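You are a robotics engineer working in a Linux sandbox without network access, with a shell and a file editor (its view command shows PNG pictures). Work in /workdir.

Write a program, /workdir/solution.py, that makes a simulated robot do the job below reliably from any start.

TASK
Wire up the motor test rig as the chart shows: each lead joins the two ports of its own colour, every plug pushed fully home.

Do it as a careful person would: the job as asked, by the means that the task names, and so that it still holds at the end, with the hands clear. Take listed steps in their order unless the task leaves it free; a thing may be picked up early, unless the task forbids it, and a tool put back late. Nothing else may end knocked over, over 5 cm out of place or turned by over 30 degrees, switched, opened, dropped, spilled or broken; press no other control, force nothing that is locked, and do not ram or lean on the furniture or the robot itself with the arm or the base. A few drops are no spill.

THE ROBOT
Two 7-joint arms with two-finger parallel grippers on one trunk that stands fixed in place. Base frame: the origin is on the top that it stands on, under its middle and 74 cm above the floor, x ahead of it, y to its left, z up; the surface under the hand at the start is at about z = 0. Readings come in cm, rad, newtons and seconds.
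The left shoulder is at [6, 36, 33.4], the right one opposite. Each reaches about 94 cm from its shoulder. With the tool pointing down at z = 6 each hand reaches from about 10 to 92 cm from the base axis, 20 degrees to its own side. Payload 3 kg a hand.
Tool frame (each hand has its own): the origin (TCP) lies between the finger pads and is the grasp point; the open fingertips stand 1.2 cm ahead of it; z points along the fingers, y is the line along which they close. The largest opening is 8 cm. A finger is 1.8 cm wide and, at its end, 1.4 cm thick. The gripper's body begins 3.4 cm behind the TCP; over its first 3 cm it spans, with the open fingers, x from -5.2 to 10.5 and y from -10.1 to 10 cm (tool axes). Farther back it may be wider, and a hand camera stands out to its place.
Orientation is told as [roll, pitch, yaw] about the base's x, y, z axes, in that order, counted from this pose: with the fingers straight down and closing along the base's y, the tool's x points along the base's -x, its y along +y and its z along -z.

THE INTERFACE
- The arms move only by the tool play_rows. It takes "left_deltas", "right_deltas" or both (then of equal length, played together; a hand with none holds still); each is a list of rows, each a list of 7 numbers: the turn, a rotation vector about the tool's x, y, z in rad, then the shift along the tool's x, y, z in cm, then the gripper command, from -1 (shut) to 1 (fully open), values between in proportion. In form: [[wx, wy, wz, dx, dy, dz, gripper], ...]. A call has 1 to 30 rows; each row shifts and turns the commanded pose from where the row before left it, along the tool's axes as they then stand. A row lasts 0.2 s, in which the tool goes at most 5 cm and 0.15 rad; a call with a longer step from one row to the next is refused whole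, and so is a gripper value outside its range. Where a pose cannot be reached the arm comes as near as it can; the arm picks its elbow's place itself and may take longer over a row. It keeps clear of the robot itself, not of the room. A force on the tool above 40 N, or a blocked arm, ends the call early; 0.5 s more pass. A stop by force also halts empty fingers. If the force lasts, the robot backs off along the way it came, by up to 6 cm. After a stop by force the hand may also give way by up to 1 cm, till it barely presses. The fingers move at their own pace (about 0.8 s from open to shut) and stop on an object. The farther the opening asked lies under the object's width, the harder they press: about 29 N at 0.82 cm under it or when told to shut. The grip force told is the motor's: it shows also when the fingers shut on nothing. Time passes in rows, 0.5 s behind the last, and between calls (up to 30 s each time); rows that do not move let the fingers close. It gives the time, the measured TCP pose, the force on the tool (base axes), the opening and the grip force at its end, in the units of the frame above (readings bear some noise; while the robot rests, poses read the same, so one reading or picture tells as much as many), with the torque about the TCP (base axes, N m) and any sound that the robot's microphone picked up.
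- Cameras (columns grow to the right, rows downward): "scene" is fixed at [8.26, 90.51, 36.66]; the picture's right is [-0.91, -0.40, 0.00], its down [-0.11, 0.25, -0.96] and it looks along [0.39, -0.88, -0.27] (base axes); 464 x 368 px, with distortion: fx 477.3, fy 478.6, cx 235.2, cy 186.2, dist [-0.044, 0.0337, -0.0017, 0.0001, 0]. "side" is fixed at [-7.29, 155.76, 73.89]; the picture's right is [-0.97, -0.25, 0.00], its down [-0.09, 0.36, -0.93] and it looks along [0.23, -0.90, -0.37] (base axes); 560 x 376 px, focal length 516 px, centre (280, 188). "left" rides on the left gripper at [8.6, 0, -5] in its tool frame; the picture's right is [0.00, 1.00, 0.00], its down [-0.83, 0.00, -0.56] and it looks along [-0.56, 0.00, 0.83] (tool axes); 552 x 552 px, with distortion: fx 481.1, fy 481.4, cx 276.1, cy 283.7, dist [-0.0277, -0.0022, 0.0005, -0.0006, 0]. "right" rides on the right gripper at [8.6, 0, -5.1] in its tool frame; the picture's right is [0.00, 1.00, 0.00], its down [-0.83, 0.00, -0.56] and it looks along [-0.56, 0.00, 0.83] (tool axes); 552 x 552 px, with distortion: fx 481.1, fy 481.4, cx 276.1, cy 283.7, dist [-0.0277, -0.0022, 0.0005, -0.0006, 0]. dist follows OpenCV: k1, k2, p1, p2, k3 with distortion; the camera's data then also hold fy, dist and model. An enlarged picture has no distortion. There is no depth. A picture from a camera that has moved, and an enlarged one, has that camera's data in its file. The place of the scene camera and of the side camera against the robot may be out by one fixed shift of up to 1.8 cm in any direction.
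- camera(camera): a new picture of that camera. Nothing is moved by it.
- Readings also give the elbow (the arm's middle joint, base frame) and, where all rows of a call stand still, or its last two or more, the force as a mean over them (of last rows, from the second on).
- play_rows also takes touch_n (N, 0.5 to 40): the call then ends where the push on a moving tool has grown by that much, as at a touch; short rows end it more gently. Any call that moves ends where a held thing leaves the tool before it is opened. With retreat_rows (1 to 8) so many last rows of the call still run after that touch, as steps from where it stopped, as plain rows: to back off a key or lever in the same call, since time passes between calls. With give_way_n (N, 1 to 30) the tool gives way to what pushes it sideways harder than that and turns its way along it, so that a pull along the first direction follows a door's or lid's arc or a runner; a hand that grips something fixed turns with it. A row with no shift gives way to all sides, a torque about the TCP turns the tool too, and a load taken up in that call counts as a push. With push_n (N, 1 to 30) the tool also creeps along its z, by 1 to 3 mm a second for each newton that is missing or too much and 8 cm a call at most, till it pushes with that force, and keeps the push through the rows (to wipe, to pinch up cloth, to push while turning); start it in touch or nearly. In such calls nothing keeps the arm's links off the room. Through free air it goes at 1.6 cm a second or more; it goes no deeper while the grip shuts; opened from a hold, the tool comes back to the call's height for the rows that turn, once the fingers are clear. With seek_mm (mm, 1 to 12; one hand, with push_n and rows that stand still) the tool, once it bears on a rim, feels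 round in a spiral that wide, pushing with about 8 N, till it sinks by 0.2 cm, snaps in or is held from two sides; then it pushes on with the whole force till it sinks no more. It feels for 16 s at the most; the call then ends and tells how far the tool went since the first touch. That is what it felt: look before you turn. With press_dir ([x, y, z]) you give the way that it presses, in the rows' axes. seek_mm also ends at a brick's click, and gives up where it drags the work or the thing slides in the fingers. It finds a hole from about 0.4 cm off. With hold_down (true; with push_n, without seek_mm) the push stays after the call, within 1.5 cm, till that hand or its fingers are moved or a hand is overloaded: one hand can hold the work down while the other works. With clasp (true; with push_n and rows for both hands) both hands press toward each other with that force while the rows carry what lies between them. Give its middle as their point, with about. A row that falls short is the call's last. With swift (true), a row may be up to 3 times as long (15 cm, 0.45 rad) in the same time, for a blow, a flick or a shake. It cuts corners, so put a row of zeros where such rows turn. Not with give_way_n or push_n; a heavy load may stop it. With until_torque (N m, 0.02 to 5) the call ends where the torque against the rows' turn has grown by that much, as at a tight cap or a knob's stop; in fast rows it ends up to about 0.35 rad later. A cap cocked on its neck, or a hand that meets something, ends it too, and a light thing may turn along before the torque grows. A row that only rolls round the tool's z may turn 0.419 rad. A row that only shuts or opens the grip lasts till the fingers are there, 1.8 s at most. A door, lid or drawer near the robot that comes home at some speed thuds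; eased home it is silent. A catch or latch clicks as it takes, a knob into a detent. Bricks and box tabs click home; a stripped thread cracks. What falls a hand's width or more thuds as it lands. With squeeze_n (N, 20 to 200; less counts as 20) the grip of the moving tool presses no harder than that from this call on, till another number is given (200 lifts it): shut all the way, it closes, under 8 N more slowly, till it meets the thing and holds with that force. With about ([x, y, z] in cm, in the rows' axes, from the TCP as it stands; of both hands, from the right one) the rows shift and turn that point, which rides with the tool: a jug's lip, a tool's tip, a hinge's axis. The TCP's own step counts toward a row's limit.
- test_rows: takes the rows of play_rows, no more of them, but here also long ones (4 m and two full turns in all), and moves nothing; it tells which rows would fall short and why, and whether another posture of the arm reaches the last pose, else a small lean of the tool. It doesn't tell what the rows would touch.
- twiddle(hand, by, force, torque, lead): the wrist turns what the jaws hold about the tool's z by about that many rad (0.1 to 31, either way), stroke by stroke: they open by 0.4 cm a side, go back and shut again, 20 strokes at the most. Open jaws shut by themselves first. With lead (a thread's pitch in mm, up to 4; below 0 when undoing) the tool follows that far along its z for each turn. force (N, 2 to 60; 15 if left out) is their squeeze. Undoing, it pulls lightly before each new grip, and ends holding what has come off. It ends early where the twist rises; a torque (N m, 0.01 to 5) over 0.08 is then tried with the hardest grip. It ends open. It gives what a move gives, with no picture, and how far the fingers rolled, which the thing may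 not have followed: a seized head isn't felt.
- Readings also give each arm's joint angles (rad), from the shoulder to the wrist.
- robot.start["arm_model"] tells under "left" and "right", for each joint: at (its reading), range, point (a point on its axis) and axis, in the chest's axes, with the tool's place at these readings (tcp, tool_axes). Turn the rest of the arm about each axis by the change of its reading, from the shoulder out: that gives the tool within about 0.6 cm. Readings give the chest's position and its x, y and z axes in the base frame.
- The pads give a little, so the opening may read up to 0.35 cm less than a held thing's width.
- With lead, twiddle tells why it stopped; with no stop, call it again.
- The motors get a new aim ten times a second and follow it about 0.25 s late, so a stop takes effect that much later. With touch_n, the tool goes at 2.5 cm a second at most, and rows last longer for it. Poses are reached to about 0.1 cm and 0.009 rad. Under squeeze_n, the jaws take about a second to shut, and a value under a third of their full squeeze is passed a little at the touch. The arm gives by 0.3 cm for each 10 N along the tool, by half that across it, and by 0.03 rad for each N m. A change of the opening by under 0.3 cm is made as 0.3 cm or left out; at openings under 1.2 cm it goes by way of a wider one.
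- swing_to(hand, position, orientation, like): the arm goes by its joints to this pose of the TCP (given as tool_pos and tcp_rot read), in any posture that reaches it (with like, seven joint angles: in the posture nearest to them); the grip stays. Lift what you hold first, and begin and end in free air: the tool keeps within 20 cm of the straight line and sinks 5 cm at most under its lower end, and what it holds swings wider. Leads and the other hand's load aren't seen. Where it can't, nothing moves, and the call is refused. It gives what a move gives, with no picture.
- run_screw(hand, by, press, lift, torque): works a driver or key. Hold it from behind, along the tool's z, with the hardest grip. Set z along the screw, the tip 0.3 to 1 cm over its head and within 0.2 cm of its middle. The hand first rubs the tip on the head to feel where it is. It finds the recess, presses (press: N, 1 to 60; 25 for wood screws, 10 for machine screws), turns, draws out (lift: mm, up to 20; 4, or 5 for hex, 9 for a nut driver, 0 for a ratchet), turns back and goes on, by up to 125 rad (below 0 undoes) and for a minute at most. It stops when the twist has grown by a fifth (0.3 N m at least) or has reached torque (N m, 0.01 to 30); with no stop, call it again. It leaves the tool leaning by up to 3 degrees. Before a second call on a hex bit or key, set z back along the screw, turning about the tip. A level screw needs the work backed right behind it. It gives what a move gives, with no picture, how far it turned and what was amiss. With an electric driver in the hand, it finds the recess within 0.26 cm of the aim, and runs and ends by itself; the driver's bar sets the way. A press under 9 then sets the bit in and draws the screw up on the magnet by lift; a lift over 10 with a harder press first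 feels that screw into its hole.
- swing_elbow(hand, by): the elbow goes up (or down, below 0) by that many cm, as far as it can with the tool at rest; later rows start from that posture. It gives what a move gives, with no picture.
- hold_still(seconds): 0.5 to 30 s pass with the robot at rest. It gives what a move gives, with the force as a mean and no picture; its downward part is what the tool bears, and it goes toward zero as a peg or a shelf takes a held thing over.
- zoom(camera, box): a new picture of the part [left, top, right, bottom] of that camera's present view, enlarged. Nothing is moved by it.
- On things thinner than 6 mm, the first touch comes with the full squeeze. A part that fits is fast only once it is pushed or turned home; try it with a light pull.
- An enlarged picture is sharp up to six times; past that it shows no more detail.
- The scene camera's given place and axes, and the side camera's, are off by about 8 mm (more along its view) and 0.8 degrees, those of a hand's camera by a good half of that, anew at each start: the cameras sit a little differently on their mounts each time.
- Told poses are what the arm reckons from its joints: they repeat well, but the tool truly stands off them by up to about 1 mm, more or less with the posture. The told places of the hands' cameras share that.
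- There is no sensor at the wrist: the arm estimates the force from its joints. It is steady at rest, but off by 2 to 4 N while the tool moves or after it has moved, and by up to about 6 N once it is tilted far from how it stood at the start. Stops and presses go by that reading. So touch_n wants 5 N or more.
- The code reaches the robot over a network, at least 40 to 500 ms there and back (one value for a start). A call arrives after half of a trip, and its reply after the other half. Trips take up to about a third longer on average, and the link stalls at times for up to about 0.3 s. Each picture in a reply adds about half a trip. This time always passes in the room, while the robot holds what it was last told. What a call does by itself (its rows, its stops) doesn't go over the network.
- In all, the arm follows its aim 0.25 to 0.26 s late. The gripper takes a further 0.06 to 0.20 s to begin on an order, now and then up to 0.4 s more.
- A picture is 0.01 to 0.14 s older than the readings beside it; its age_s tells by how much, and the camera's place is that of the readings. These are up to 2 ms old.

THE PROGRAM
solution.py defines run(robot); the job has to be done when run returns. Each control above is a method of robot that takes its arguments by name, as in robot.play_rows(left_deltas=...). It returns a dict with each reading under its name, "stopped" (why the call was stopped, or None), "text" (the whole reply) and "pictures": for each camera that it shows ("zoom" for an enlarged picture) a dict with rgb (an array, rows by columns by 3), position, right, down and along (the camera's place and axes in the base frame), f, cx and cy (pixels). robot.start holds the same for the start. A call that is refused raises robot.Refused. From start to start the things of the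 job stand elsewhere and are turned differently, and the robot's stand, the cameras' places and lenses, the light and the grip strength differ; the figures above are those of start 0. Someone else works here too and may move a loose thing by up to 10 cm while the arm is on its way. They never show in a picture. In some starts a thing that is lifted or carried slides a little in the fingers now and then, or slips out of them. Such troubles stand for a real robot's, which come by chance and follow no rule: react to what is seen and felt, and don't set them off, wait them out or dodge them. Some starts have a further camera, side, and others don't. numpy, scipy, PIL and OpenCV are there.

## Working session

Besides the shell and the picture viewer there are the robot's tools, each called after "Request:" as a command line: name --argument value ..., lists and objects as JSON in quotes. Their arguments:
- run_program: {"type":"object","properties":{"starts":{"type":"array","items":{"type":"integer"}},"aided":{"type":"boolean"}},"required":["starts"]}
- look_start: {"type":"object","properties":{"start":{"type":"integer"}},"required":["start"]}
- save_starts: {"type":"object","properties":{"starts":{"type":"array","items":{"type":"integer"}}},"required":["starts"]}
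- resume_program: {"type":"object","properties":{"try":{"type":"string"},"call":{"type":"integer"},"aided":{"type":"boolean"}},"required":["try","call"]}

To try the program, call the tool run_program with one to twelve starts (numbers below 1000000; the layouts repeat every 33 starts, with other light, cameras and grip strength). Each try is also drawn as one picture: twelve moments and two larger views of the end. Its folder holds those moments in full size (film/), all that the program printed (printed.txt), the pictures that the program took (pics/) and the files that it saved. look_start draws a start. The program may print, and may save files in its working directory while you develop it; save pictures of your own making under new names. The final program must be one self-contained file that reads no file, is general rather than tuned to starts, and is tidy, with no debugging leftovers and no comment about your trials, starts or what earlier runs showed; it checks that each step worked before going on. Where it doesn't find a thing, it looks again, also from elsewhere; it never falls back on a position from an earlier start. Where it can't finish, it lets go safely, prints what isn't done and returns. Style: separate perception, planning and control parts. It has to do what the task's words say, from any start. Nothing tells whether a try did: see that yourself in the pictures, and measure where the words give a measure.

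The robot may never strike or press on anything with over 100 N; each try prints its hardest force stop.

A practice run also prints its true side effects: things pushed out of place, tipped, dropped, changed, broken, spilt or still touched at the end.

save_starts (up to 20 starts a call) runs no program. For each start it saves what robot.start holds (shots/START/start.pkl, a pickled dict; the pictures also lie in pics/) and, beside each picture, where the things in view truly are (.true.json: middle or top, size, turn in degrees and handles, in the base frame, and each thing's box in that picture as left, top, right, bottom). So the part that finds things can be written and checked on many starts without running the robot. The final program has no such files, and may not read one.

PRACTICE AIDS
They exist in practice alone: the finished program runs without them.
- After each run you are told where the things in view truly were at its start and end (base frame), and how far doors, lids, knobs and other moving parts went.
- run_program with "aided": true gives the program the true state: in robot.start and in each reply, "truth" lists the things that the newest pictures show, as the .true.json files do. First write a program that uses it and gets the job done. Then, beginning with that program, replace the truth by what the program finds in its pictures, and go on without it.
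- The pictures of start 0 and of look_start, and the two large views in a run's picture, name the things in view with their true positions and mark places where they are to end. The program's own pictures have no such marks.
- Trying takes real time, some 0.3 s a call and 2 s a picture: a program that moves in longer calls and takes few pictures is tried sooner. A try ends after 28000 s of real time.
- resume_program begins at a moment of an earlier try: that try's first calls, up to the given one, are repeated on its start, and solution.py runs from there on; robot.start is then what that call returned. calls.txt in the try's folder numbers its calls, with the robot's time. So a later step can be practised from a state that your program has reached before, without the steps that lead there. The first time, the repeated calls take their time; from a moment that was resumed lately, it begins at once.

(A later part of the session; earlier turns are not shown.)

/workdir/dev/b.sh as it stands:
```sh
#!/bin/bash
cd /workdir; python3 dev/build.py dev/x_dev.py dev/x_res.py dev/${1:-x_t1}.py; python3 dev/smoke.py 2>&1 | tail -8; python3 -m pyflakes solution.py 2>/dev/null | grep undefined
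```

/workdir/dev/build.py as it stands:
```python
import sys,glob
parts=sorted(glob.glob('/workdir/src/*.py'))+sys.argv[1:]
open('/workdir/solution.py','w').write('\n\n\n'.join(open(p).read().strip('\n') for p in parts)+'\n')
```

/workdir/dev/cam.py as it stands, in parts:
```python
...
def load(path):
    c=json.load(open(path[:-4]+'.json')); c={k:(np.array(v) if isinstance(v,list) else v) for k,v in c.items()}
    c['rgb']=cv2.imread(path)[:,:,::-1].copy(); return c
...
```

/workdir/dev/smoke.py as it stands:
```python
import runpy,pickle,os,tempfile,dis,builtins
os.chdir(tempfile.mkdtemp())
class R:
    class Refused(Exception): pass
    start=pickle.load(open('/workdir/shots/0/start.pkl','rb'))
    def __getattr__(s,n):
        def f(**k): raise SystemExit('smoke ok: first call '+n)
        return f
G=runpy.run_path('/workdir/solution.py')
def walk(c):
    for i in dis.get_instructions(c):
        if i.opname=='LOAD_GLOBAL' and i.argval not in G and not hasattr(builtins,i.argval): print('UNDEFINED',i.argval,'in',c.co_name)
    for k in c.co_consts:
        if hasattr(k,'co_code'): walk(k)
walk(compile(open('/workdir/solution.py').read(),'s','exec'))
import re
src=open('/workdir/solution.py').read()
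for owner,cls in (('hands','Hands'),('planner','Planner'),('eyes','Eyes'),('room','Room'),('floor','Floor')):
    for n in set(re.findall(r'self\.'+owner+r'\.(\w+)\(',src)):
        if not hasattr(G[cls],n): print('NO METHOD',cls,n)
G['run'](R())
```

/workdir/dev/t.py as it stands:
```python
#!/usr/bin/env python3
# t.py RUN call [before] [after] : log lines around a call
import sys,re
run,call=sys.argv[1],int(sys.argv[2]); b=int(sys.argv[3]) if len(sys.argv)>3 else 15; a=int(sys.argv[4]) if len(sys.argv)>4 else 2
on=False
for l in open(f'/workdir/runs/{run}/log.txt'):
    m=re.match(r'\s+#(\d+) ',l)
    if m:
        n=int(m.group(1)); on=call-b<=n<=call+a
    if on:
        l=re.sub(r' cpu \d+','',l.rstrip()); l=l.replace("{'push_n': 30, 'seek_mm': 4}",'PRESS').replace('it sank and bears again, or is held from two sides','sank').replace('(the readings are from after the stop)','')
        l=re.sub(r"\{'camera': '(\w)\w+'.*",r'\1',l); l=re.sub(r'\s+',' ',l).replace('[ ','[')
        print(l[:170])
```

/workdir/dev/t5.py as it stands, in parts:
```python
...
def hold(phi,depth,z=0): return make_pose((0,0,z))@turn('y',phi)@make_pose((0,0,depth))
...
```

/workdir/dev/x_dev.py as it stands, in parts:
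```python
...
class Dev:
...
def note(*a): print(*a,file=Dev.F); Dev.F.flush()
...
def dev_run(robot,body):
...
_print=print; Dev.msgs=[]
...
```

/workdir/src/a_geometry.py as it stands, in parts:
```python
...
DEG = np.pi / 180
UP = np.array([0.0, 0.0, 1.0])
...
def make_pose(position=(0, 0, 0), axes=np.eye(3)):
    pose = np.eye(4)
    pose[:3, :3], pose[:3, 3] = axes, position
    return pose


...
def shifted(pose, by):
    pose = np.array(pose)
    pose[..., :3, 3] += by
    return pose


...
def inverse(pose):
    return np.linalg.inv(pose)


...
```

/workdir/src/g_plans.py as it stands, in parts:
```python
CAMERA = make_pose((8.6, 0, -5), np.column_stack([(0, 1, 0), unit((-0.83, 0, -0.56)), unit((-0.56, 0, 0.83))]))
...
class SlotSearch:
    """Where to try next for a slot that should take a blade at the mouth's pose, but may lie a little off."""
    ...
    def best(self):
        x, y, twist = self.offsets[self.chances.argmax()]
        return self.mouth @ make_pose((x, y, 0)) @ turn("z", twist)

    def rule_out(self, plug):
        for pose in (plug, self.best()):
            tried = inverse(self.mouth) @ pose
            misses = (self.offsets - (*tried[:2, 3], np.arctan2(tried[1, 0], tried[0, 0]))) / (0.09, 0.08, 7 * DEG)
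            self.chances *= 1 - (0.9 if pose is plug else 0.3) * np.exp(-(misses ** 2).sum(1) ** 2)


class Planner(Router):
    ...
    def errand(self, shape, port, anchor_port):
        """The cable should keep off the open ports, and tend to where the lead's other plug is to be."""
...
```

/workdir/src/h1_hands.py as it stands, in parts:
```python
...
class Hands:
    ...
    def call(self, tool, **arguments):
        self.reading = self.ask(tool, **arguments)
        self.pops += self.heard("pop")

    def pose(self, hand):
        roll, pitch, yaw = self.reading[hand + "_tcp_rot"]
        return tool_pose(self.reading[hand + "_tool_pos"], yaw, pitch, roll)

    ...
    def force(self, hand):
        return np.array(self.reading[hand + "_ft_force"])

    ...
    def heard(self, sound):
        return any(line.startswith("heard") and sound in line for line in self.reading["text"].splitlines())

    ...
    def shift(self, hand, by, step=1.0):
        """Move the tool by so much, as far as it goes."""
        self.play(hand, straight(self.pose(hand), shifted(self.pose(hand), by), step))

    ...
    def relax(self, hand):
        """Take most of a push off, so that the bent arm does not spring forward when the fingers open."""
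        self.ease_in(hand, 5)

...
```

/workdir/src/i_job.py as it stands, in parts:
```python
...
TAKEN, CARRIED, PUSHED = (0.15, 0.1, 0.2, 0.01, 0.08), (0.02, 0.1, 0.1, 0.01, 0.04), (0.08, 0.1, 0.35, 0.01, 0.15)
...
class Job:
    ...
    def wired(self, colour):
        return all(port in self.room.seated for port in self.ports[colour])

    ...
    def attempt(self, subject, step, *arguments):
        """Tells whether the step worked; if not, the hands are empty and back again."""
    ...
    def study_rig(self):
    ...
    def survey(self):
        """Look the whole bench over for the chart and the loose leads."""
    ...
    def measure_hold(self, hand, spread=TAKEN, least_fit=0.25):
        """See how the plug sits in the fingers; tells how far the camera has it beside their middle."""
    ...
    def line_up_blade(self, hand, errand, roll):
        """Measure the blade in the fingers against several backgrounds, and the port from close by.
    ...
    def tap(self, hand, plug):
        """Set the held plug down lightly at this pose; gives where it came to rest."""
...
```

```bash
cd /workdir && cat > dev/x_e15.py <<'EOF'
def run(robot):
    out=[]
    def body(J):
        H=J.hands
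        def state(hand,mouth):
            d=inverse(mouth)@H.pose(hand)@J.loads[hand].hold
            return d[:3,3],Rotation.from_matrix(d[:3,:3]).as_rotvec()/DEG
        def twist(hand,deg,force,**o):
            tip=J.loads[hand].hold[:3,3]; ax=J.loads[hand].hold[:3,2]; n=max(int(abs(deg)/1.5),1)
            rows=[[*(ax*deg*DEG/n),0,0,0,-1]]*n+[[0,0,0,0,0,0,-1]]*3
            H.call('play_rows',**{hand+'_deltas':[[float(v) for v in r] for r in rows]},push_n=force,about=tip.tolist(),**o)
        def show(tag,hand,mouth):
            p,r=state(hand,mouth); note('   EXP',tag,p,r.round(1),'F',(H.force(hand)@mouth[:3,:3]).round(0),'M',(np.array(H.reading[hand+'_moment'])@mouth[:3,:3]).round(2),'snap'*H.heard('snap')); return p[2]
        def exp(hand,errand,roll):
            for trial in range(3):
                mouth=J.line_up_blade(hand,errand,roll); load,search=J.loads[hand],SlotSearch(mouth)
                tip=J.tap(hand,shifted(mouth@make_pose((0,0.6,0)),0.3*UP))[:3,3]
                sight=tip-(H.pose(hand)@CAMERA)[:3,3]
                load.hold=shifted(load.hold,(mouth[2,3]-tip[2])*sight/sight[2]@H.pose(hand)[:3,:3])
                for k in range(6):
                    plug=J.tap(hand,search.best()); z=mouth[2,3]-plug[2,3]
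                    if z>0.1: break
                    search.rule_out(plug)
                res=f'{k}:{z:.2f}'
                if 0.1<z<0.3:
                    o=dict(give_way_n=2) if trial!=1 else {}
                    note('   EXP trial',trial,o); Dev.quiet=True; at=0
                    for goal in (0,3,6,9,12,0,-3,-6,-9,-12,0):
                        twist(hand,goal-at,8,**o); at=goal
                        if show(goal,hand,mouth)>0.36 or H.heard('snap'): res+=f'>{goal}'; break
                    else: res+='>X'
                    Dev.quiet=False
                out.append(res)
                H.relax(hand); H.shift(hand,3.5*UP); H.pops=0; J.measure_hold(hand,PUSHED)
            out.append('|')
            old(hand,errand,roll)
        old=J.push_blade_home; J.push_blade_home=exp
        J.study_rig(); J.survey()
        for _ in range(3):
            if not J.wired('white'): J.attempt('white',J.connect,J.errand('white'))
    dev_run(robot,body)
    _print(' '.join(out),' / '.join(Dev.msgs)[:200])
EOF
bash dev/b.sh x_e15
```

```text
smoke ok: first call play_rows
```

Request:
run_program --starts '[119,123,118,69,73,77]'

```text
start 119: the program ran to its end; ended at 410 s after 211 calls; force stops 0; side effects: none; picture: runs/090_start119/film.png
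truly, at the start (base frame, cm): red lead middle [36.6, 33.6, 0.3]; red plug middle [35.8, 25.7, 0.6], turned -168.0 degrees; red plug middle [40.1, 26.4, 0.6], turned -168.0 degrees; black lead middle [29.6, 32.1, 0.3]; black plug middle [27.0, 24.5, 0.6], turned 179.0 degrees; black plug middle [31.4, 24.3, 0.6], turned 180.0 degrees; blue lead middle [39.1, -28.6, 0.3]; blue plug middle [35.6, -21.4, 0.6], turned -168.0 degrees; blue plug middle [40.0, -20.6, 0.6], turned -169.0 degrees; yellow lead middle [26.8, -27.9, 0.3]; yellow plug middle [27.4, -20.0, 0.6], turned 162.0 degrees; yellow plug middle [31.5, -21.5, 0.6], turned 162.0 degrees; orange lead middle [8.8, -18.3, 0.3]; orange plug middle [9.4, -10.4, 0.6], turned 162.0 degrees; orange plug middle [13.5, -11.8, 0.6], turned 162.0 degrees; white lead middle [19.3, 32.7, 0.3]
truly, at the end (base frame, cm): red lead middle [36.6, 33.6, 0.3]; red plug middle [35.8, 25.7, 0.6], turned -168.0 degrees; red plug middle [40.1, 26.4, 0.6], turned -168.0 degrees; black lead middle [29.6, 32.1, 0.3]; black plug middle [27.0, 24.5, 0.6], turned 179.0 degrees; black plug middle [31.4, 24.3, 0.6], turned 180.0 degrees; blue lead middle [39.1, -28.6, 0.3]; blue plug middle [35.6, -21.4, 0.6], turned -168.0 degrees; blue plug middle [40.0, -20.6, 0.6], turned -169.0 degrees; yellow lead middle [26.8, -27.9, 0.3]; yellow plug middle [27.4, -20.0, 0.6], turned 162.0 degrees; yellow plug middle [31.5, -21.5, 0.6], turned 162.0 degrees; orange lead middle [8.8, -18.3, 0.3]; orange plug middle [9.4, -10.4, 0.6], turned 163.0 degrees; orange plug middle [13.5, -11.9, 0.6], turned 162.0 degrees; white lead middle [21.7, -5.6, 3.5]
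0:0.32 0:0.32 0:0.32 | #188 white: NG / #202 white: something is in fingers' way

start 123: the program ran to its end; ended at 553 s after 304 calls; force stops 0; side effects: none; picture: runs/090_start123/film.png
truly, at the start (base frame, cm): red lead middle [47.4, 33.0, 0.3]; red plug middle [42.1, 27.2, 0.6], turned 66.0 degrees; red plug middle [46.1, 25.2, 0.6], turned 155.0 degrees; black lead middle [41.1, 28.3, 0.3]; black plug middle [35.7, 22.4, 0.6], turned 155.0 degrees; black plug middle [39.6, 20.4, 0.6], turned 156.0 degrees; blue lead middle [44.7, -24.3, 0.3]; blue plug middle [40.2, -17.7, 0.6], turned -159.0 degrees; blue plug middle [44.3, -16.3, 0.6], turned -160.0 degrees; yellow lead middle [30.4, -25.0, 0.3]; yellow plug middle [30.1, -17.0, 0.6], turned 168.0 degrees; yellow plug middle [34.4, -18.0, 0.6], turned 168.0 degrees; orange lead middle [11.3, -18.2, 0.3]; orange plug middle [11.6, -10.2, 0.6], turned 164.0 degrees; orange plug middle [15.8, -11.6, 0.6], turned 164.0 degrees; white lead middle [20.8, 30.9, 0.3]
truly, at the end (base frame, cm): red lead middle [47.4, 33.0, 0.3]; red plug middle [42.1, 27.2, 0.6], turned 66.0 degrees; red plug middle [46.1, 25.2, 0.6], turned 155.0 degrees; black lead middle [41.1, 28.3, 0.3]; black plug middle [35.7, 22.4, 0.6], turned 155.0 degrees; black plug middle [39.6, 20.4, 0.6], turned 156.0 degrees; blue lead middle [44.7, -24.3, 0.3]; blue plug middle [40.2, -17.7, 0.6], turned -159.0 degrees; blue plug middle [44.3, -16.3, 0.6], turned -160.0 degrees; yellow lead middle [30.4, -25.0, 0.3]; yellow plug middle [30.1, -17.0, 0.6], turned 168.0 degrees; yellow plug middle [34.4, -18.0, 0.6], turned 168.0 degrees; orange lead middle [11.3, -18.2, 0.3]; orange plug middle [11.6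, -10.2, 0.6], turned 164.0 degrees; orange plug middle [15.8, -11.6, 0.6], turned 164.0 degrees; white lead middle [29.5, 0.7, 7.1]
0:0.18>6 0:0.17>3 0:0.17>6 | 0:0.13>0 0:0.16>0 1:0.16>-6 |

start 118: the program ran to its end; ended at 677 s after 401 calls; force stops 0; side effects: none; picture: runs/090_start118/film.png
truly, at the start (base frame, cm): red lead middle [42.0, 35.3, 0.3]; red plug middle [40.8, 27.4, 0.6], turned -170.0 degrees; red plug middle [45.2, 28.0, 0.6], turned -170.0 degrees; black lead middle [33.3, 35.2, 0.4]; black plug middle [30.6, 27.8, 0.6], turned 163.0 degrees; black plug middle [34.6, 27.4, 0.6], turned 175.0 degrees; blue lead middle [40.9, -23.9, 0.3]; blue plug middle [39.9, -16.0, 0.6], turned 174.0 degrees; blue plug middle [44.2, -16.6, 0.6], turned 173.0 degrees; yellow lead middle [28.1, -26.1, 0.3]; yellow plug middle [30.7, -18.6, 0.6], turned 146.0 degrees; yellow plug middle [34.3, -21.1, 0.6], turned 146.0 degrees; orange lead middle [20.8, -23.2, 0.3]; orange plug middle [19.0, -15.4, 0.6], turned 179.0 degrees; orange plug middle [23.4, -15.6, 0.6], turned 179.0 degrees; white lead middle [27.6, 34.2, 0.3]
truly, at the end (base frame, cm): red lead middle [42.0, 35.3, 0.3]; red plug middle [40.8, 27.4, 0.6], turned -170.0 degrees; red plug middle [45.2, 28.0, 0.6], turned -170.0 degrees; black lead middle [33.4, 35.2, 0.3]; black plug middle [30.6, 27.7, 0.6], turned 176.0 degrees; black plug middle [34.6, 27.4, 0.6], turned 176.0 degrees; blue lead middle [40.9, -23.9, 0.3]; blue plug middle [39.9, -16.0, 0.6], turned 174.0 degrees; blue plug middle [44.2, -16.6, 0.6], turned 173.0 degrees; yellow lead middle [28.1, -26.1, 0.3]; yellow plug middle [30.7, -18.6, 0.6], turned 146.0 degrees; yellow plug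 middle [34.3, -21.1, 0.6], turned 146.0 degrees; orange lead middle [20.8, -23.2, 0.3]; orange plug middle [19.0, -15.4, 0.6], turned 179.0 degrees; orange plug middle [23.4, -15.6, 0.6], turned 179.0 degrees; white lead middle [31.2, 6.5, 7.4]
0:0.31 0:0.32 0:0.35 | 0:0.25>3 0:0.16>-3 0:0.19>9 |

start 69: the program ran to its end; ended at 633 s after 400 calls; force stops 0; side effects: none; picture: runs/090_start69/film.png
truly, at the start (base frame, cm): red lead middle [41.1, 31.4, 0.3]; red plug middle [39.1, 23.7, 0.6], turned -176.0 degrees; red plug middle [43.5, 23.8, 0.6], turned -176.0 degrees; black lead middle [33.2, 30.4, 0.3]; black plug middle [31.4, 22.6, 0.6], turned -175.0 degrees; black plug middle [35.8, 22.8, 0.6], turned -174.0 degrees; blue lead middle [41.5, -28.4, 0.3]; blue plug middle [39.9, -20.6, 0.6], turned 178.0 degrees; blue plug middle [44.3, -20.9, 0.6], turned 177.0 degrees; yellow lead middle [33.5, -26.2, 0.3]; yellow plug middle [31.2, -18.6, 0.6], turned -177.0 degrees; yellow plug middle [35.6, -18.5, 0.6], turned -177.0 degrees; orange lead middle [20.8, -21.4, 0.3]; orange plug middle [21.2, -13.4, 0.6], turned 163.0 degrees; orange plug middle [25.3, -14.8, 0.6], turned 163.0 degrees; white lead middle [25.7, 34.6, 0.3]
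truly, at the end (base frame, cm): red lead middle [41.1, 31.4, 0.3]; red plug middle [39.1, 23.7, 0.6], turned -176.0 degrees; red plug middle [43.5, 23.8, 0.6], turned -176.0 degrees; black lead middle [33.2, 30.4, 0.3]; black plug middle [31.4, 22.6, 0.6], turned -175.0 degrees; black plug middle [35.8, 22.8, 0.6], turned -174.0 degrees; blue lead middle [41.5, -28.4, 0.3]; blue plug middle [39.9, -20.6, 0.6], turned 178.0 degrees; blue plug middle [44.3, -20.9, 0.6], turned 177.0 degrees; yellow lead middle [33.5, -26.2, 0.3]; yellow plug middle [31.2, -18.6, 0.6], turned -177.0 degrees; yellow plug middle [35.6, -18.5, 0.6], turned -177.0 degrees; orange lead middle [20.8, -21.4, 0.3]; orange plug middle [21.2, -13.4, 0.6], turned 163.0 degrees; orange plug middle [25.3, -14.8, 0.6], turned 163.0 degrees; white lead middle [31.0, 0.4, 6.7]
0:0.21>0 0:0.32 0:0.15>0 | 0:0.33 0:0.15>-6 0:0.13>-12 |

start 73: the program ran to its end; ended at 912 s after 610 calls; force stops 0; side effects: none; picture: runs/090_start73/film.png
truly, at the start (base frame, cm): red lead middle [50.6, 29.7, 0.3]; red plug middle [47.3, 22.4, 0.6], turned 174.0 degrees; red plug middle [51.7, 21.8, 0.6], turned 174.0 degrees; black lead middle [37.5, 31.8, 0.3]; black plug middle [34.2, 24.5, 0.6], turned 173.0 degrees; black plug middle [38.6, 23.9, 0.6], turned 174.0 degrees; blue lead middle [45.0, -23.1, 0.3]; blue plug middle [40.0, -16.8, 0.6], turned -155.0 degrees; blue plug middle [44.1, -15.1, 0.6], turned -156.0 degrees; yellow lead middle [33.3, -23.1, 0.3]; yellow plug middle [30.1, -15.8, 0.6], turned -170.0 degrees; yellow plug middle [34.4, -15.2, 0.6], turned -170.0 degrees; orange lead middle [18.4, -15.7, 0.3]; orange plug middle [19.2, -7.8, 0.6], turned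 160.0 degrees; orange plug middle [23.3, -9.4, 0.6], turned 160.0 degrees; white lead middle [19.6, 20.2, 0.3]
truly, at the end (base frame, cm): red lead middle [50.6, 29.7, 0.3]; red plug middle [47.3, 22.4, 0.6], turned 174.0 degrees; red plug middle [51.7, 21.8, 0.6], turned 174.0 degrees; black lead middle [37.5, 31.8, 0.3]; black plug middle [34.2, 24.5, 0.6], turned 173.0 degrees; black plug middle [38.6, 23.9, 0.6], turned 174.0 degrees; blue lead middle [45.0, -23.1, 0.3]; blue plug middle [40.0, -16.8, 0.6], turned -155.0 degrees; blue plug middle [44.1, -15.1, 0.6], turned -156.0 degrees; yellow lead middle [33.4, -23.1, 0.3]; yellow plug middle [30.1, -15.8, 0.6], turned -169.0 degrees; yellow plug middle [34.4, -15.2, 0.6], turned -170.0 degrees; orange lead middle [18.4, -15.8, 0.3]; orange plug middle [19.2, -7.8, 0.6], turned 160.0 degrees; orange plug middle [23.2, -9.4, 0.6], turned 159.0 degrees; white lead middle [30.9, 3.0, 5.0]
2:0.31 0:0.16>3 0:0.39 | 0:0.15>X 0:0.14>3 0:0.12>3 | 0:0.22>12 0:0.14>9 0:0.18>3 | #273 white: plug did not snap in

start 77: the program ran to its end; ended at 966 s after 648 calls; force stops 0; side effects: none; picture: runs/090_start77/film.png
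truly, at the start (base frame, cm): red lead middle [43.9, 33.7, 0.3]; red plug middle [42.1, 25.9, 0.6], turned -175.0 degrees; red plug middle [46.4, 26.2, 0.6], turned -175.0 degrees; black lead middle [33.4, 31.5, 0.3]; black plug middle [30.4, 24.1, 0.6], turned 175.0 degrees; black plug middle [34.7, 23.6, 0.6], turned 176.0 degrees; blue lead middle [44.9, -23.5, 0.3]; yellow lead middle [30.2, -24.3, 0.3]; yellow plug middle [30.9, -16.4, 0.6], turned 160.0 degrees; yellow plug middle [35.0, -18.0, 0.6], turned 160.0 degrees; orange lead middle [16.2, -17.0, 0.3]; orange plug middle [14.9, -9.1, 0.6], turned 176.0 degrees; orange plug middle [19.2, -9.6, 0.6], turned 176.0 degrees; white lead middle [17.9, 19.7, 0.3]; white plug middle [12.6, 14.0, 0.6], turned -156.0 degrees; white plug middle [16.5, 12.0, 0.6], turned 170.0 degrees
truly, at the end (base frame, cm): red lead middle [43.9, 33.7, 0.3]; red plug middle [42.1, 25.9, 0.6], turned -175.0 degrees; red plug middle [46.4, 26.2, 0.6], turned -175.0 degrees; black lead middle [33.4, 31.5, 0.3]; black plug middle [30.4, 24.1, 0.6], turned 175.0 degrees; black plug middle [34.7, 23.6, 0.6], turned 176.0 degrees; blue lead middle [44.9, -23.5, 0.3]; blue plug middle [39.6, -17.6, 0.6], turned -152.0 degrees; blue plug middle [43.5, -15.6, 0.6], turned -153.0 degrees; yellow lead middle [30.2, -24.3, 0.3]; yellow plug middle [30.9, -16.4, 0.6], turned 160.0 degrees; yellow plug middle [35.0, -18.0, 0.6], turned 160.0 degrees; orange lead middle [16.2, -17.0, 0.3]; orange plug middle [14.9, -9.1, 0.6], turned 176.0 degrees; orange plug middle [19.2, -9.6, 0.6], turned 177.0 degrees; white lead middle [30.6, 0.2, 7.2]
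4:0.34 5:0.02 5:0.01 | 0:0.24>9 0:0.18>0 0:0.24>0 | 0:0.18>-3 0:0.14>0 1:0.21>0 | #312 white: plug did not snap in
```

```bash
cd /workdir && for r in 73 69; do echo == $r; grep "EXP\|fit .* blade" runs/090_start$r/log.txt | sed 's/  */ /g; s/moved.*fit/fit/; s/\[ /[/g' | cut -c1-110 | head -75; done
```

```text
== 73
 fit 4 blade white tip [0.44 -0.06 3.15] tilt [12. 1.] abs 60 fit 0.65
 fit 5 blade white tip [0.13 0. 3.32] tilt [2. -0.] abs -62 fit 0.7
 fit 7 blade white tip [-0.13 0.07 3.49] tilt [3. -0.] abs -61 fit 0.73
 fit 8 blade white tip [-0.11 0.08 3.46] tilt [3. -0.] abs -60 fit 0.73
 EXP trial 1 {}
 EXP 0 [-0.01 -0. 0.25] [0. -0.2 0.4] F [0. -2. -8.] M [0.1 0.21 0.07] 
 EXP 3 [-0.04 -0.04 0.37] [0.1 0.3 3. ] F [1. 0. -7.] M [0.16 0.08 0.04] 
 fit 10 blade white tip [-0.13 0.06 3.48] tilt [3. -0.] abs -58 fit 0.71
 fit 11 blade white tip [-0.13 0.07 3.46] tilt [3. -0.] abs -63 fit 0.72
 fit 13 blade white tip [-0.23 0.06 3.55] tilt [2. -0.] abs -60 fit 0.73
 fit 14 blade white tip [-0.2 0.07 3.47] tilt [2. -1.] abs -61 fit 0.75
 fit 16 blade white tip [-0.49 0.03 3.55] tilt [-2. -1.] abs -62 fit 0.73
 fit 17 blade white tip [-0.44 0.02 3.51] tilt [-2. -1.] abs -61 fit 0.71
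 fit 19 blade white tip [-0.44 0.06 3.52] tilt [-2. -1.] abs -60 fit 0.71
 fit 20 blade white tip [-0.38 0.08 3.46] tilt [-2. 0.] abs -76 fit 0.73
 fit 22 blade white tip [-0.43 0.06 3.56] tilt [-1. -1.] abs -61 fit 0.75
 fit 23 blade white tip [-0.4 0.07 3.5 ] tilt [-1. -0.] abs -76 fit 0.74
 fit 25 blade white tip [-0.58 0.04 3.46] tilt [-6. -1.] abs -68 fit 0.78
 fit 30 blade white tip [-0.2 0.11 3.15] tilt [1. 2.] abs -49 fit 0.69
 fit 31 blade white tip [-0.24 0.12 3.18] tilt [2. 2.] abs -49 fit 0.8
 EXP trial 0 {'give_way_n': 2}
 EXP 0 [-0.05 -0.11 0.19] [-0.1 0.2 -0.1] F [-0. -2. -8.] M [-0.21 0.33 -0.05] 
 EXP 3 [-0.05 -0.11 0.17] [-0.1 0. 2.7] F [-2. -3. -8.] M [-0.14 0.08 -0.03] 
 EXP 6 [-0.04 -0.13 0.14] [-0.2 -0.2 5.7] F [-2. -2. -7.] M [-0. 0.06 -0.18] 
 EXP 9 [-0.06 -0.22 0.08] [-0.3 0.2 8.6] F [-0. 1. -9.] M [0.03 0.23 -0.01] 
 EXP 12 [-0.03 -0.24 0.07] [-0.4 0.2 11.5] F [-2. -0. -6.] M [0.05 0.21 0. ] 
 EXP 0 [-0.11 -0.31 0.14] [-0.7 -0.1 0. ] F [-3. 1. -6.] M [0.02 0.21 -0.02] 
 EXP -3 [-0.16 -0.28 0.18] [-0.6 -0.4 -3.2] F [-2. -3. -8.] M [-0.1 0.07 0.08] 
 EXP -6 [-0.2 -0.24 0.18] [-0.7 -0.1 -6.2] F [-2. -3. -8.] M [-0.07 -0.11 -0.06] 
 EXP -9 [-0.24 -0.28 0.25] [-1. 0.2 -9. ] F [-3. -1. -7.] M [-0.2 0.05 -0.09] 
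 EXP -12 [-0.27 -0.29 0.36] [-1.3 0.2 -11.9] F [-3. 0. -10.] M [-0.26 0.06 -0.03] 
 EXP 0 [-0.2 -0.33 0.34] [-0.3 1.6 -0.5] F [-2. 2. -7.] M [-0.11 0.03 -0.03] 
 fit 33 blade white tip [-0.07 0.12 3.31] tilt [10. 1.] abs -47 fit 0.73
 fit 34 blade white tip [-0.03 0.1 3.28] tilt [11. 2.] abs -49 fit 0.72
 EXP trial 1 {}
 EXP 0 [-0.07 -0.14 0.35] [0.2 0.1 -0.2] F [-1. -1. -5.] M [0.1 0.33 0.27] 
 EXP 3 [-0.07 -0.12 0.39] [0.5 0. 3. ] F [0. -2. -8.] M [-0.25 0.25 0.01] 
 fit 36 blade white tip [-0.08 0.09 3.32] tilt [11. 1.] abs -52 fit 0.69
 fit 37 blade white tip [-0.04 0.11 3.32] tilt [11. 1.] abs -50 fit 0.72
 EXP trial 2 {'give_way_n': 2}
 EXP 0 [-0.05 -0.1 0.32] [0.2 -0.7 -0.3] F [1. 0. -6.] M [-0.12 0.12 0.02] 
 EXP 3 [-0.03 -0.1 0.38] [0.4 0.3 3. ] F [-1. 1. -6.] M [-0.16 0.31 -0.02] 
 fit 39 blade white tip [-0.04 0.13 3.3 ] tilt [12. 1.] abs -49 fit 0.75
 fit 40 blade white tip [-0.07 0.13 3.34] tilt [13. 1.] abs -51 fit 0.73
 fit 42 blade white tip [-0.16 0.11 3.2 ] tilt [10. 2.] abs -67 fit 0.72
 fit 43 blade white tip [-0.11 0.13 3.17] tilt [10. 2.] abs -63 fit 0.73
 fit 45 blade white tip [-0.42 0.18 3.28] tilt [7. 3.] abs -68 fit 0.77
 fit 46 blade white tip [-0.41 0.16 3.28] tilt [6. 3.] abs -67 fit 0.76
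 fit 51 blade white tip [0.21 0.1 3.38] tilt [9. -0.] abs -8 fit 0.68
 fit 52 blade white tip [0.34 0.14 3.24] tilt [7. 0.] abs 1 fit 0.69
 EXP trial 0 {'give_way_n': 2}
 EXP 0 [0.07 -0. 0.29] [0. 0.2 0.1] F [-1. -3. -7.] M [0.03 -0.26 -0.02] 
 EXP 3 [0.07 -0.01 0.32] [0.1 0.3 2.1] F [-1. -2. -7.] M [0.24 -0.27 -0.23] 
 EXP 6 [0.09 0. 0.33] [0.2 0.5 4.9] F [2. -0. -8.] M [0.18 -0.3 -0.31] 
 EXP 9 [0.07 -0.01 0.34] [-0.2 0.6 7.9] F [-2. -0. -9.] M [0.05 -0.11 -0.34] 
 EXP 12 [0.09 0.01 0.37] [0.1 0.8 10.8] F [-1. -1. -8.] M [0.1 -0.18 -0.28] 
 fit 54 blade white tip [0.33 0.08 3.24] tilt [8. -2.] abs 2 fit 0.81
 fit 55 blade white tip [0.34 0.08 3.23] tilt [6. -2.] abs 0 fit 0.7
 EXP trial 1 {}
 EXP 0 [0.02 0.02 0.19] [-0.3 -0.3 0.4] F [-0. 1. -7.] M [-0.1 -0.34 0.02] 
 EXP 3 [-0.01 0.04 0.23] [-0.2 -0.3 2.8] F [-2. 1. -8.] M [-0.14 -0.23 0.04] 
 EXP 6 [0.01 0.03 0.29] [-0.1 -0.3 5.6] F [-1. 0. -8.] M [-0.03 -0.33 -0.07] 
 EXP 9 [0.02 0.03 0.36] [-0.2 -0.3 9. ] F [-1. 3. -6.] M [-0.03 -0.08 -0.06] 
 fit 57 blade white tip [0.47 0.06 3.13] tilt [9. -4.] abs 1 fit 0.73
 fit 58 blade white tip [0.39 0.07 3.22] tilt [6. -1.] abs -7 fit 0.65
 EXP trial 2 {'give_way_n': 2}
 EXP 0 [0.03 0.04 0.27] [-0.1 -0. 0.3] F [-1. -2. -8.] M [0.06 -0.24 -0.15] 
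 EXP 3 [0.03 0.04 0.37] [-0.2 -0. 3.3] F [-1. -1. -8.] M [0.06 -0.22 -0.02] 
 fit 60 blade white tip [0.39 0.11 3.23] tilt [8. -2.] abs 2 fit 0.78
 fit 61 blade white tip [0.48 0.09 3.16] tilt [7. -1.] abs -6 fit 0.68
== 69
 fit 4 blade white tip [0. -0.07 3.4 ] tilt [2. -1.] abs -68 fit 0.76
 fit 5 blade white tip [0.15 -0.1 3.43] tilt [3. 0.] abs -61 fit 0.74
 EXP trial 0 {'give_way_n': 2}
 EXP 0 [0.05 -0. 0.27] [-0.1 0.1 0.1] F [-1. 1. -8.] M [0.09 0.03 0.01] 
 EXP 3 [0.03 -0.01 0.28] [0. 0.3 2.7] F [-1. 2. -8.] M [0.07 0.11 0.06] 
 EXP 6 [0.05 -0.01 0.29] [0.3 0.2 5.9] F [-0. 0. -8.] M [-0.01 0.04 0.01] 
 EXP 9 [0.04 -0.02 0.3 ] [0.2 0.2 8.7] F [-0. -1. -6.] M [-0.02 0.1 -0.03] 
 EXP 12 [0.03 -0.01 0.31] [0.2 0. 11.7] F [-0. 0. -9.] M [0.04 0.03 -0.13] 
 EXP 0 [0.01 -0.1 0.39] [1.1 -0.5 0.4] F [0. 2. -8.] M [0.21 -0.14 0.03] 
 fit 7 blade white tip [0.34 -0.1 3.31] tilt [5. 0.] abs -64 fit 0.7
 fit 8 blade white tip [0.28 -0.11 3.28] tilt [3. -0.] abs -65 fit 0.7
 fit 10 blade white tip [0.38 -0.12 3.39] tilt [6. 0.] abs -64 fit 0.71
 fit 11 blade white tip [0.4 -0.08 3.26] tilt [5. 0.] abs -68 fit 0.73
 EXP trial 2 {'give_way_n': 2}
 EXP 0 [-0. 0.02 0.21] [-0.1 -0.1 -0.1] F [-3. 1. -7.] M [0.14 -0.02 0.01] 
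 EXP 3 [0.01 0. 0.23] [0.5 0.2 3.3] F [-1. 0. -8.] M [0.24 -0.06 -0.04] 
 EXP 6 [0.02 -0. 0.23] [0.4 0.1 5.7] F [-0. 1. -9.] M [0.22 0.04 -0.01] 
 EXP 9 [0.02 0.01 0.24] [0.5 -0. 8.9] F [0. 1. -9.] M [0.21 -0.01 -0.2 ] 
 EXP 12 [0.02 0.02 0.21] [0.3 -0.1 11.7] F [-0. -0. -8.] M [0.04 -0.03 -0.16] 
 EXP 0 [0. -0.04 0.39] [0.2 0.4 0.2] F [0. -2. -7.] M [0.1 0. -0.05] 
 fit 13 blade white tip [0.42 -0.12 3.38] tilt [12. 1.] abs -62 fit 0.62
 fit 14 blade white tip [0.25 -0.08 3.3 ] tilt [3. -0.] abs -68 fit 0.76
 fit 19 blade white tip [0.15 0.02 3.16] tilt [5. 3.] abs -2 fit 0.74
 fit 20 blade white tip [0.2 -0.03 3.1 ] tilt [4. 1.] abs 5 fit 0.77
 fit 22 blade white tip [-0.04 -0.02 3.39] tilt [7. 2.] abs -1 fit 0.8
 fit 23 blade white tip [0.04 0.01 3.36] tilt [6. 3.] abs 6 fit 0.71
 EXP trial 1 {}
 EXP 0 [-0.1 0.06 0.2 ] [-0.5 -0.3 -0.4] F [-1. 4. -8.] M [-0.1 -0.07 0.11] 
 EXP 3 [-0.07 0.05 0.17] [-0.2 -0. 2.6] F [0. 3. -9.] M [-0.18 -0.05 0.08] 
 EXP 6 [-0.08 0.05 0.14] [-0.3 -0.1 5.8] F [-0. 4. -5.] M [-0.09 -0.11 0.1 ] 
 EXP 9 [-0.07 0.03 0.12] [-0.2 -0.1 8.9] F [-2. -0. -8.] M [-0.02 -0.04 -0.04] 
 EXP 12 [-0.07 0.03 0.11] [0. -0.1 12.1] F [1. -0. -9.] M [0. -0. 0.17] 
 EXP 0 [-0.07 0.05 0.21] [-0.2 -0.1 -0.2] F [-1. 3. -6.] M [-0.17 0.07 0.08] 
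 EXP -3 [-0.1 0.06 0.25] [-0.5 -0.1 -3.1] F [0. 2. -9.] M [-0.1 -0.08 -0. ] 
 EXP -6 [-0.1 0.09 0.45] [-0.2 -0.2 -5.9] F [-0. 2. -7.] M [-0.22 0.04 0.06] 
 fit 25 blade white tip [-0.06 -0.04 3.39] tilt [6. 1.] abs 12 fit 0.72
 fit 26 blade white tip [0.08 -0.01 3.25] tilt [3. 3.] abs 7 fit 0.71
 EXP trial 2 {'give_way_n': 2}
 EXP 0 [-0.06 0.07 0.16] [-0.1 0. 0.2] F [-1. -0. -5.] M [-0.12 -0.2 -0.02] 
 EXP 3 [-0.05 0.05 0.14] [0. 0.2 3. ] F [-0. -2. -8.] M [-0.24 -0.03 0.01] 
 EXP 6 [-0.06 0.05 0.11] [-0.3 0.4 5.9] F [1. 0. -8.] M [-0.33 -0.06 0. ] 
 EXP 9 [-0.06 0.05 0.09] [-0. 0.4 8.9] F [-0. -1. -9.] M [-0.24 -0.12 -0.05] 
 EXP 12 [-0.07 -0. 0.08] [-0.1 0.5 12.1] F [0. -0. -8.] M [-0.16 -0.14 -0.03] 
 EXP 0 [-0.06 0.07 0.19] [-0.1 1.1 0.1] F [1. 3. -8.] M [-0.15 -0.03 0.01] 
 EXP -3 [-0.05 0.08 0.22] [-0.3 1.3 -2.9] F [0. 2. -8.] M [-0.28 0.05 0.07] 
 EXP -6 [-0.05 0.1 0.24] [-0.4 1.2 -6. ] F [-0. 1. -8.] M [-0.06 0.04 0.06] 
 EXP -9 [-0.06 0.1 0.31] [-0.4 1.1 -8.7] F [-1. 0. -7.] M [-0.13 0.01 0.14] 
 EXP -12 [-0.05 0.09 0.4 ] [-0.5 1.2 -12. ] F [1. 2. -8.] M [-0.22 -0.01 0.09] 
 fit 28 blade white tip [-0.08 -0.08 3.25] tilt [0. 0.] abs 14 fit 0.68
 fit 29 blade white tip [0.31 -0.01 3.15] tilt [11. 3.] abs 8 fit 0.55
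 fit 31 blade white tip [0.26 -0.12 3.22] tilt [11. -2.] abs 22 fit 0.6
 fit 32 blade white tip [0.06 -0.09 3.3 ] tilt [4. 2.] abs 15 fit 0.62
 fit 34 blade white tip [-0.01 -0.11 3.37] tilt [8. -1.] abs 26 fit 0.7
 fit 35 blade white tip [-0. -0.02 3.39] tilt [5. 4.] abs 9 fit 0.68
 fit 37 blade white tip [0.13 -0.09 3.23] tilt [7. -0.] abs 20 fit 0.82
 fit 38 blade white tip [0.21 -0.1 3.17] tilt [6. -1.] abs 20 fit 0.62
```

```bash
cd /workdir && grep "tap want\|fit .* \(blade\|hold\)\|disc" runs/090_start77/log.txt | sed 's/  */ /g; s/moved.*fit/fit/; s/\[ /[/g' | cut -c1-100 | head -50; python3 dev/t.py 090_start119 188 14 15 | grep -v "swin\|zoom" | cut -c1-140
```

```text
 fit 3 hold white tip [-0.03 -0.02 3.08] tilt [0. -0.] abs -45 fit 0.6
 fit 4 blade white tip [0.07 -0.04 3.1 ] tilt [4. -1.] abs -41 fit 0.68
 fit 5 blade white tip [0.17 -0.02 3.27] tilt [6. 0.] abs -38 fit 0.76
 disc [-0. -0.09 0. ]
 #96 tap want [-0.09 0.6 ] got [-0.03 0.59 -0.16] tw 0 F [-0. -0. 0.] 
 #98 tap want [-0.09 -0. ] got [-0.14 0.01 -0.06] tw 0 F [0. -0. 1.] 
 #100 tap want [-0.05 -0.08] got [-0.05 -0.12 -0.04] tw 0 F [-1. 0. 2.] 
 #102 tap want [-0.05 0.08] got [-0.03 0.1 -0.05] tw 0 F [-0. -1. 1.] 
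 #104 tap want [-0.01 -0. ] got [-0.02 0.03 -0.03] tw 0 F [-0. -1. 0.] 
 #106 tap want [-0.17 -0.08] got [-0.16 -0.14 0.34] tw 0 F [-1. -1. 1.] 
 fit 6 hold white tip [0.29 0.1 3.46] tilt [12. 0.] abs -38 fit 0.59
 fit 7 blade white tip [0.12 0.02 3.43] tilt [6. -3.] abs -32 fit 0.76
 fit 8 blade white tip [0.04 -0.07 3.3 ] tilt [3. -0.] abs -36 fit 0.74
 disc [0.01 -0.09 0. ]
 #124 tap want [-0.09 0.61] got [-0.05 0.67 -0.17] tw 0 F [-1. -0. 2.] 
 #126 tap want [-0.09 0.01] got [-0.07 -0.01 0.01] tw 0 F [1. -0. 0.] 
 #128 tap want [-0.13 0.09] got [-0.09 0.14 0.02] tw 0 F [-1. -0. 1.] 
 #130 tap want [-0.17 -0.07] got [-0.12 -0.04 0.01] tw 0 F [-0. 0. -0.] 
 #132 tap want [0.03 0.05] got [0.01 0.02 0.02] tw 0 F [0. -0. 1.] 
 #134 tap want [-0.21 0.05] got [-0.26 0.04 0.02] tw 0 F [-0. -0. -1.] 
 #136 tap want [-0.05 -0.11] got [0.02 -0.1 0.02] tw 0 F [0. -1. 0.] 
 fit 9 hold white tip [0.77 0.14 3.05] tilt [21. -0.] abs -38 fit 0.52
 fit 10 blade white tip [0.14 0.07 3.37] tilt [6. -1.] abs -35 fit 0.69
 fit 11 blade white tip [0.14 -0.08 3.23] tilt [4. -0.] abs -36 fit 0.74
 disc [-0.01 -0.1 0. ]
 #154 tap want [-0.1 0.59] got [-0.06 0.53 -0.22] tw 0 F [-1. -0. 1.] 
 #156 tap want [-0.1 -0.01] got [-0.13 -0. 0.01] tw 0 F [-2. 0. 2.] 
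 #158 tap want [-0.06 -0.09] got [-0.04 -0.06 0. ] tw 0 F [0. -1. -0.] 
 #160 tap want [-0.06 0.07] got [-0.1 0.07 -0.01] tw 0 F [-0. 0. 2.] 
 #162 tap want [-0.18 -0.09] got [-0.12 -0.07 0.02] tw 0 F [-1. -0. 0.] 
 #164 tap want [0.02 0.03] got [-0.01 -0.01 0.02] tw 0 F [0. -0. 0.] 
 #166 tap want [-0.22 0.03] got [-0.28 0.07 0.01] tw 0 F [-0. -0. -0.] 
 fit 12 hold white tip [0.24 0.08 3.4 ] tilt [10. 0.] abs -36 fit 0.62
 fit 13 blade white tip [0.15 0.08 3.42] tilt [7. -1.] abs -35 fit 0.76
 fit 14 blade white tip [0.08 -0.03 3.31] tilt [4. 0.] abs -36 fit 0.72
 disc [-0.01 -0.12 0. ]
 #184 tap want [-0.12 0.59] got [-0.08 0.6 -0.12] tw 0 F [-0. -0. 1.] 
 #186 tap want [-0.12 -0.01] got [-0.19 -0.05 -0.02] tw 0 F [-1. -1. 0.] 
 #188 tap want [-0.08 0.03] got [-0.04 0.03 -0.03] tw 0 F [-0. -1. -1.] 
 #190 tap want [-0.08 -0.09] got [-0.11 -0.12 0.17] tw 0 F [-0. -1. 3.] 
 #192 tap want [-0.16 0.07] got [-0.15 0.11 -0.01] tw 0 F [-0. 0. 0.] 
 #194 tap want [-0.24 0.03] got [-0.22 -0.03 0.04] tw 0 F [-0. -0. 0.] 
 #196 tap want [-0. -0.05] got [-0.05 -0.06 0.14] tw 0 F [-2. -1. 2.] 
 #198 tap want [-0.04 0.15] got [-0.04 0.2 -0.02] tw 0 F [-2. -1. 3.] 
 #200 tap want [-0.24 -0.13] got [-0.21 -0.15 0.05] tw 0 F [0. -1. 1.] 
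 #202 tap want [0.04 0.07] got [-0.01 -0.01 0.13] tw 0 F [0. -0. 2.] 
 fit 15 hold white tip [0.26 0.09 3.22] tilt [11. 0.] abs -36 fit 0.61
 fit 16 blade white tip [-0.19 0.05 3.36] tilt [1. -3.] abs -23 fit 0.7
 fit 17 blade white tip [-0.15 -0.09 3.21] tilt [-3. 0.] abs -25 fit 0.68
 disc [0. -0.09 0. ]
 #174 t329 play l [16.66 -4.04 2.57] [0 0 165] w 3.2 F [-0. -1. 1.]
 #175 t331 play l [16.66 -4.11 1.29] [0 0 165] w 3.17 F [-0. -1. -0.] {'touch_n': 12}
 #176 t333 play l [16.67 -4.12 1.3 ] [0 0 165] w 0.28 F [-0. -1. -0.]
 #177 t335 play l [18.64 -1.88 9.09] [0 0 165] w 0.28 F [-1. -1. -2.]
> set_down left
 #178 t337 play l [19.98 -0.32 9.26] [0 0 165] w 0.28 F [-2. -1. 0.]
 #180 t341 play l [23.92 -7.16 4.23] [0 0 -120] w 0.28 F [0. 2. 0.]
 #181 t344 play l [23.88 -8.12 2.23] [0 0 -120] w 0.28 F [-0. 4. -0.] {'touch_n': 8}
 #182 t345 play l [23.88 -8.15 2.24] [0 0 -120] w 1.68 F [0. 0. -0.]
 #183 t347 play l [23.91 -8.17 4.4 ] [0 0 -120] w 1.68 F [-1. -0. -0.]
 #184 t348 play l [23.9 -8.19 4.38] [0 0 -120] w 5.5 F [-1. -1. -0.]
 #185 t350 play l [23.94 -8.19 5.49] [0 0 -120] w 5.5 F [-1. -2. -1.]
 #186 t357 play l [23.85 -8.14 20.33] [0 0 -120] w 5.5 F [-1. -1. -1.] {'touch_n': 5}
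 #187 t358 play l [23.85 -8.14 20.31] [0 0 -120] w 5.98 F [-1. -1. -1.]
 set down at [23.92 -7.54 4. ]
TROUBLE white: no plug can be taken where it lies
> recover
> set_down left
> set_down right
> connect white>8
> pick_up white>8
> choose_pick white>8
 #191 camera r
 fit 16 rest white [16.36 -13.6 0.58] slope 0 moved [-0.01 -0.04 -0.1 ] [-0. -0.] roll 0 fit 0.86
 #198 t384 play l [37.05 36.95 44.02] [0 0 -90] w 3.5 F [2. -2. 0.]
 fit 17 near white [16.42 -13.49 0.58] slope 0 moved [-0. 0.04 -0.12] [-0. 0.] roll 0 fit [0.87]
 #201 t389 play l [15.16 -14.51 2.76] [0 6 -138] w 2.0 F [-1. -1. -0.]
 #202 t391 play l [15.28 -14.53 2.43] [0 6 -138] w 2.0 F [0. -0. 1.] {'touch_n': 12} the force on the tool changed by as much as was asked
TROUBLE white: something is in the fingers' way
 SNAP recover
 #203 camera l
```

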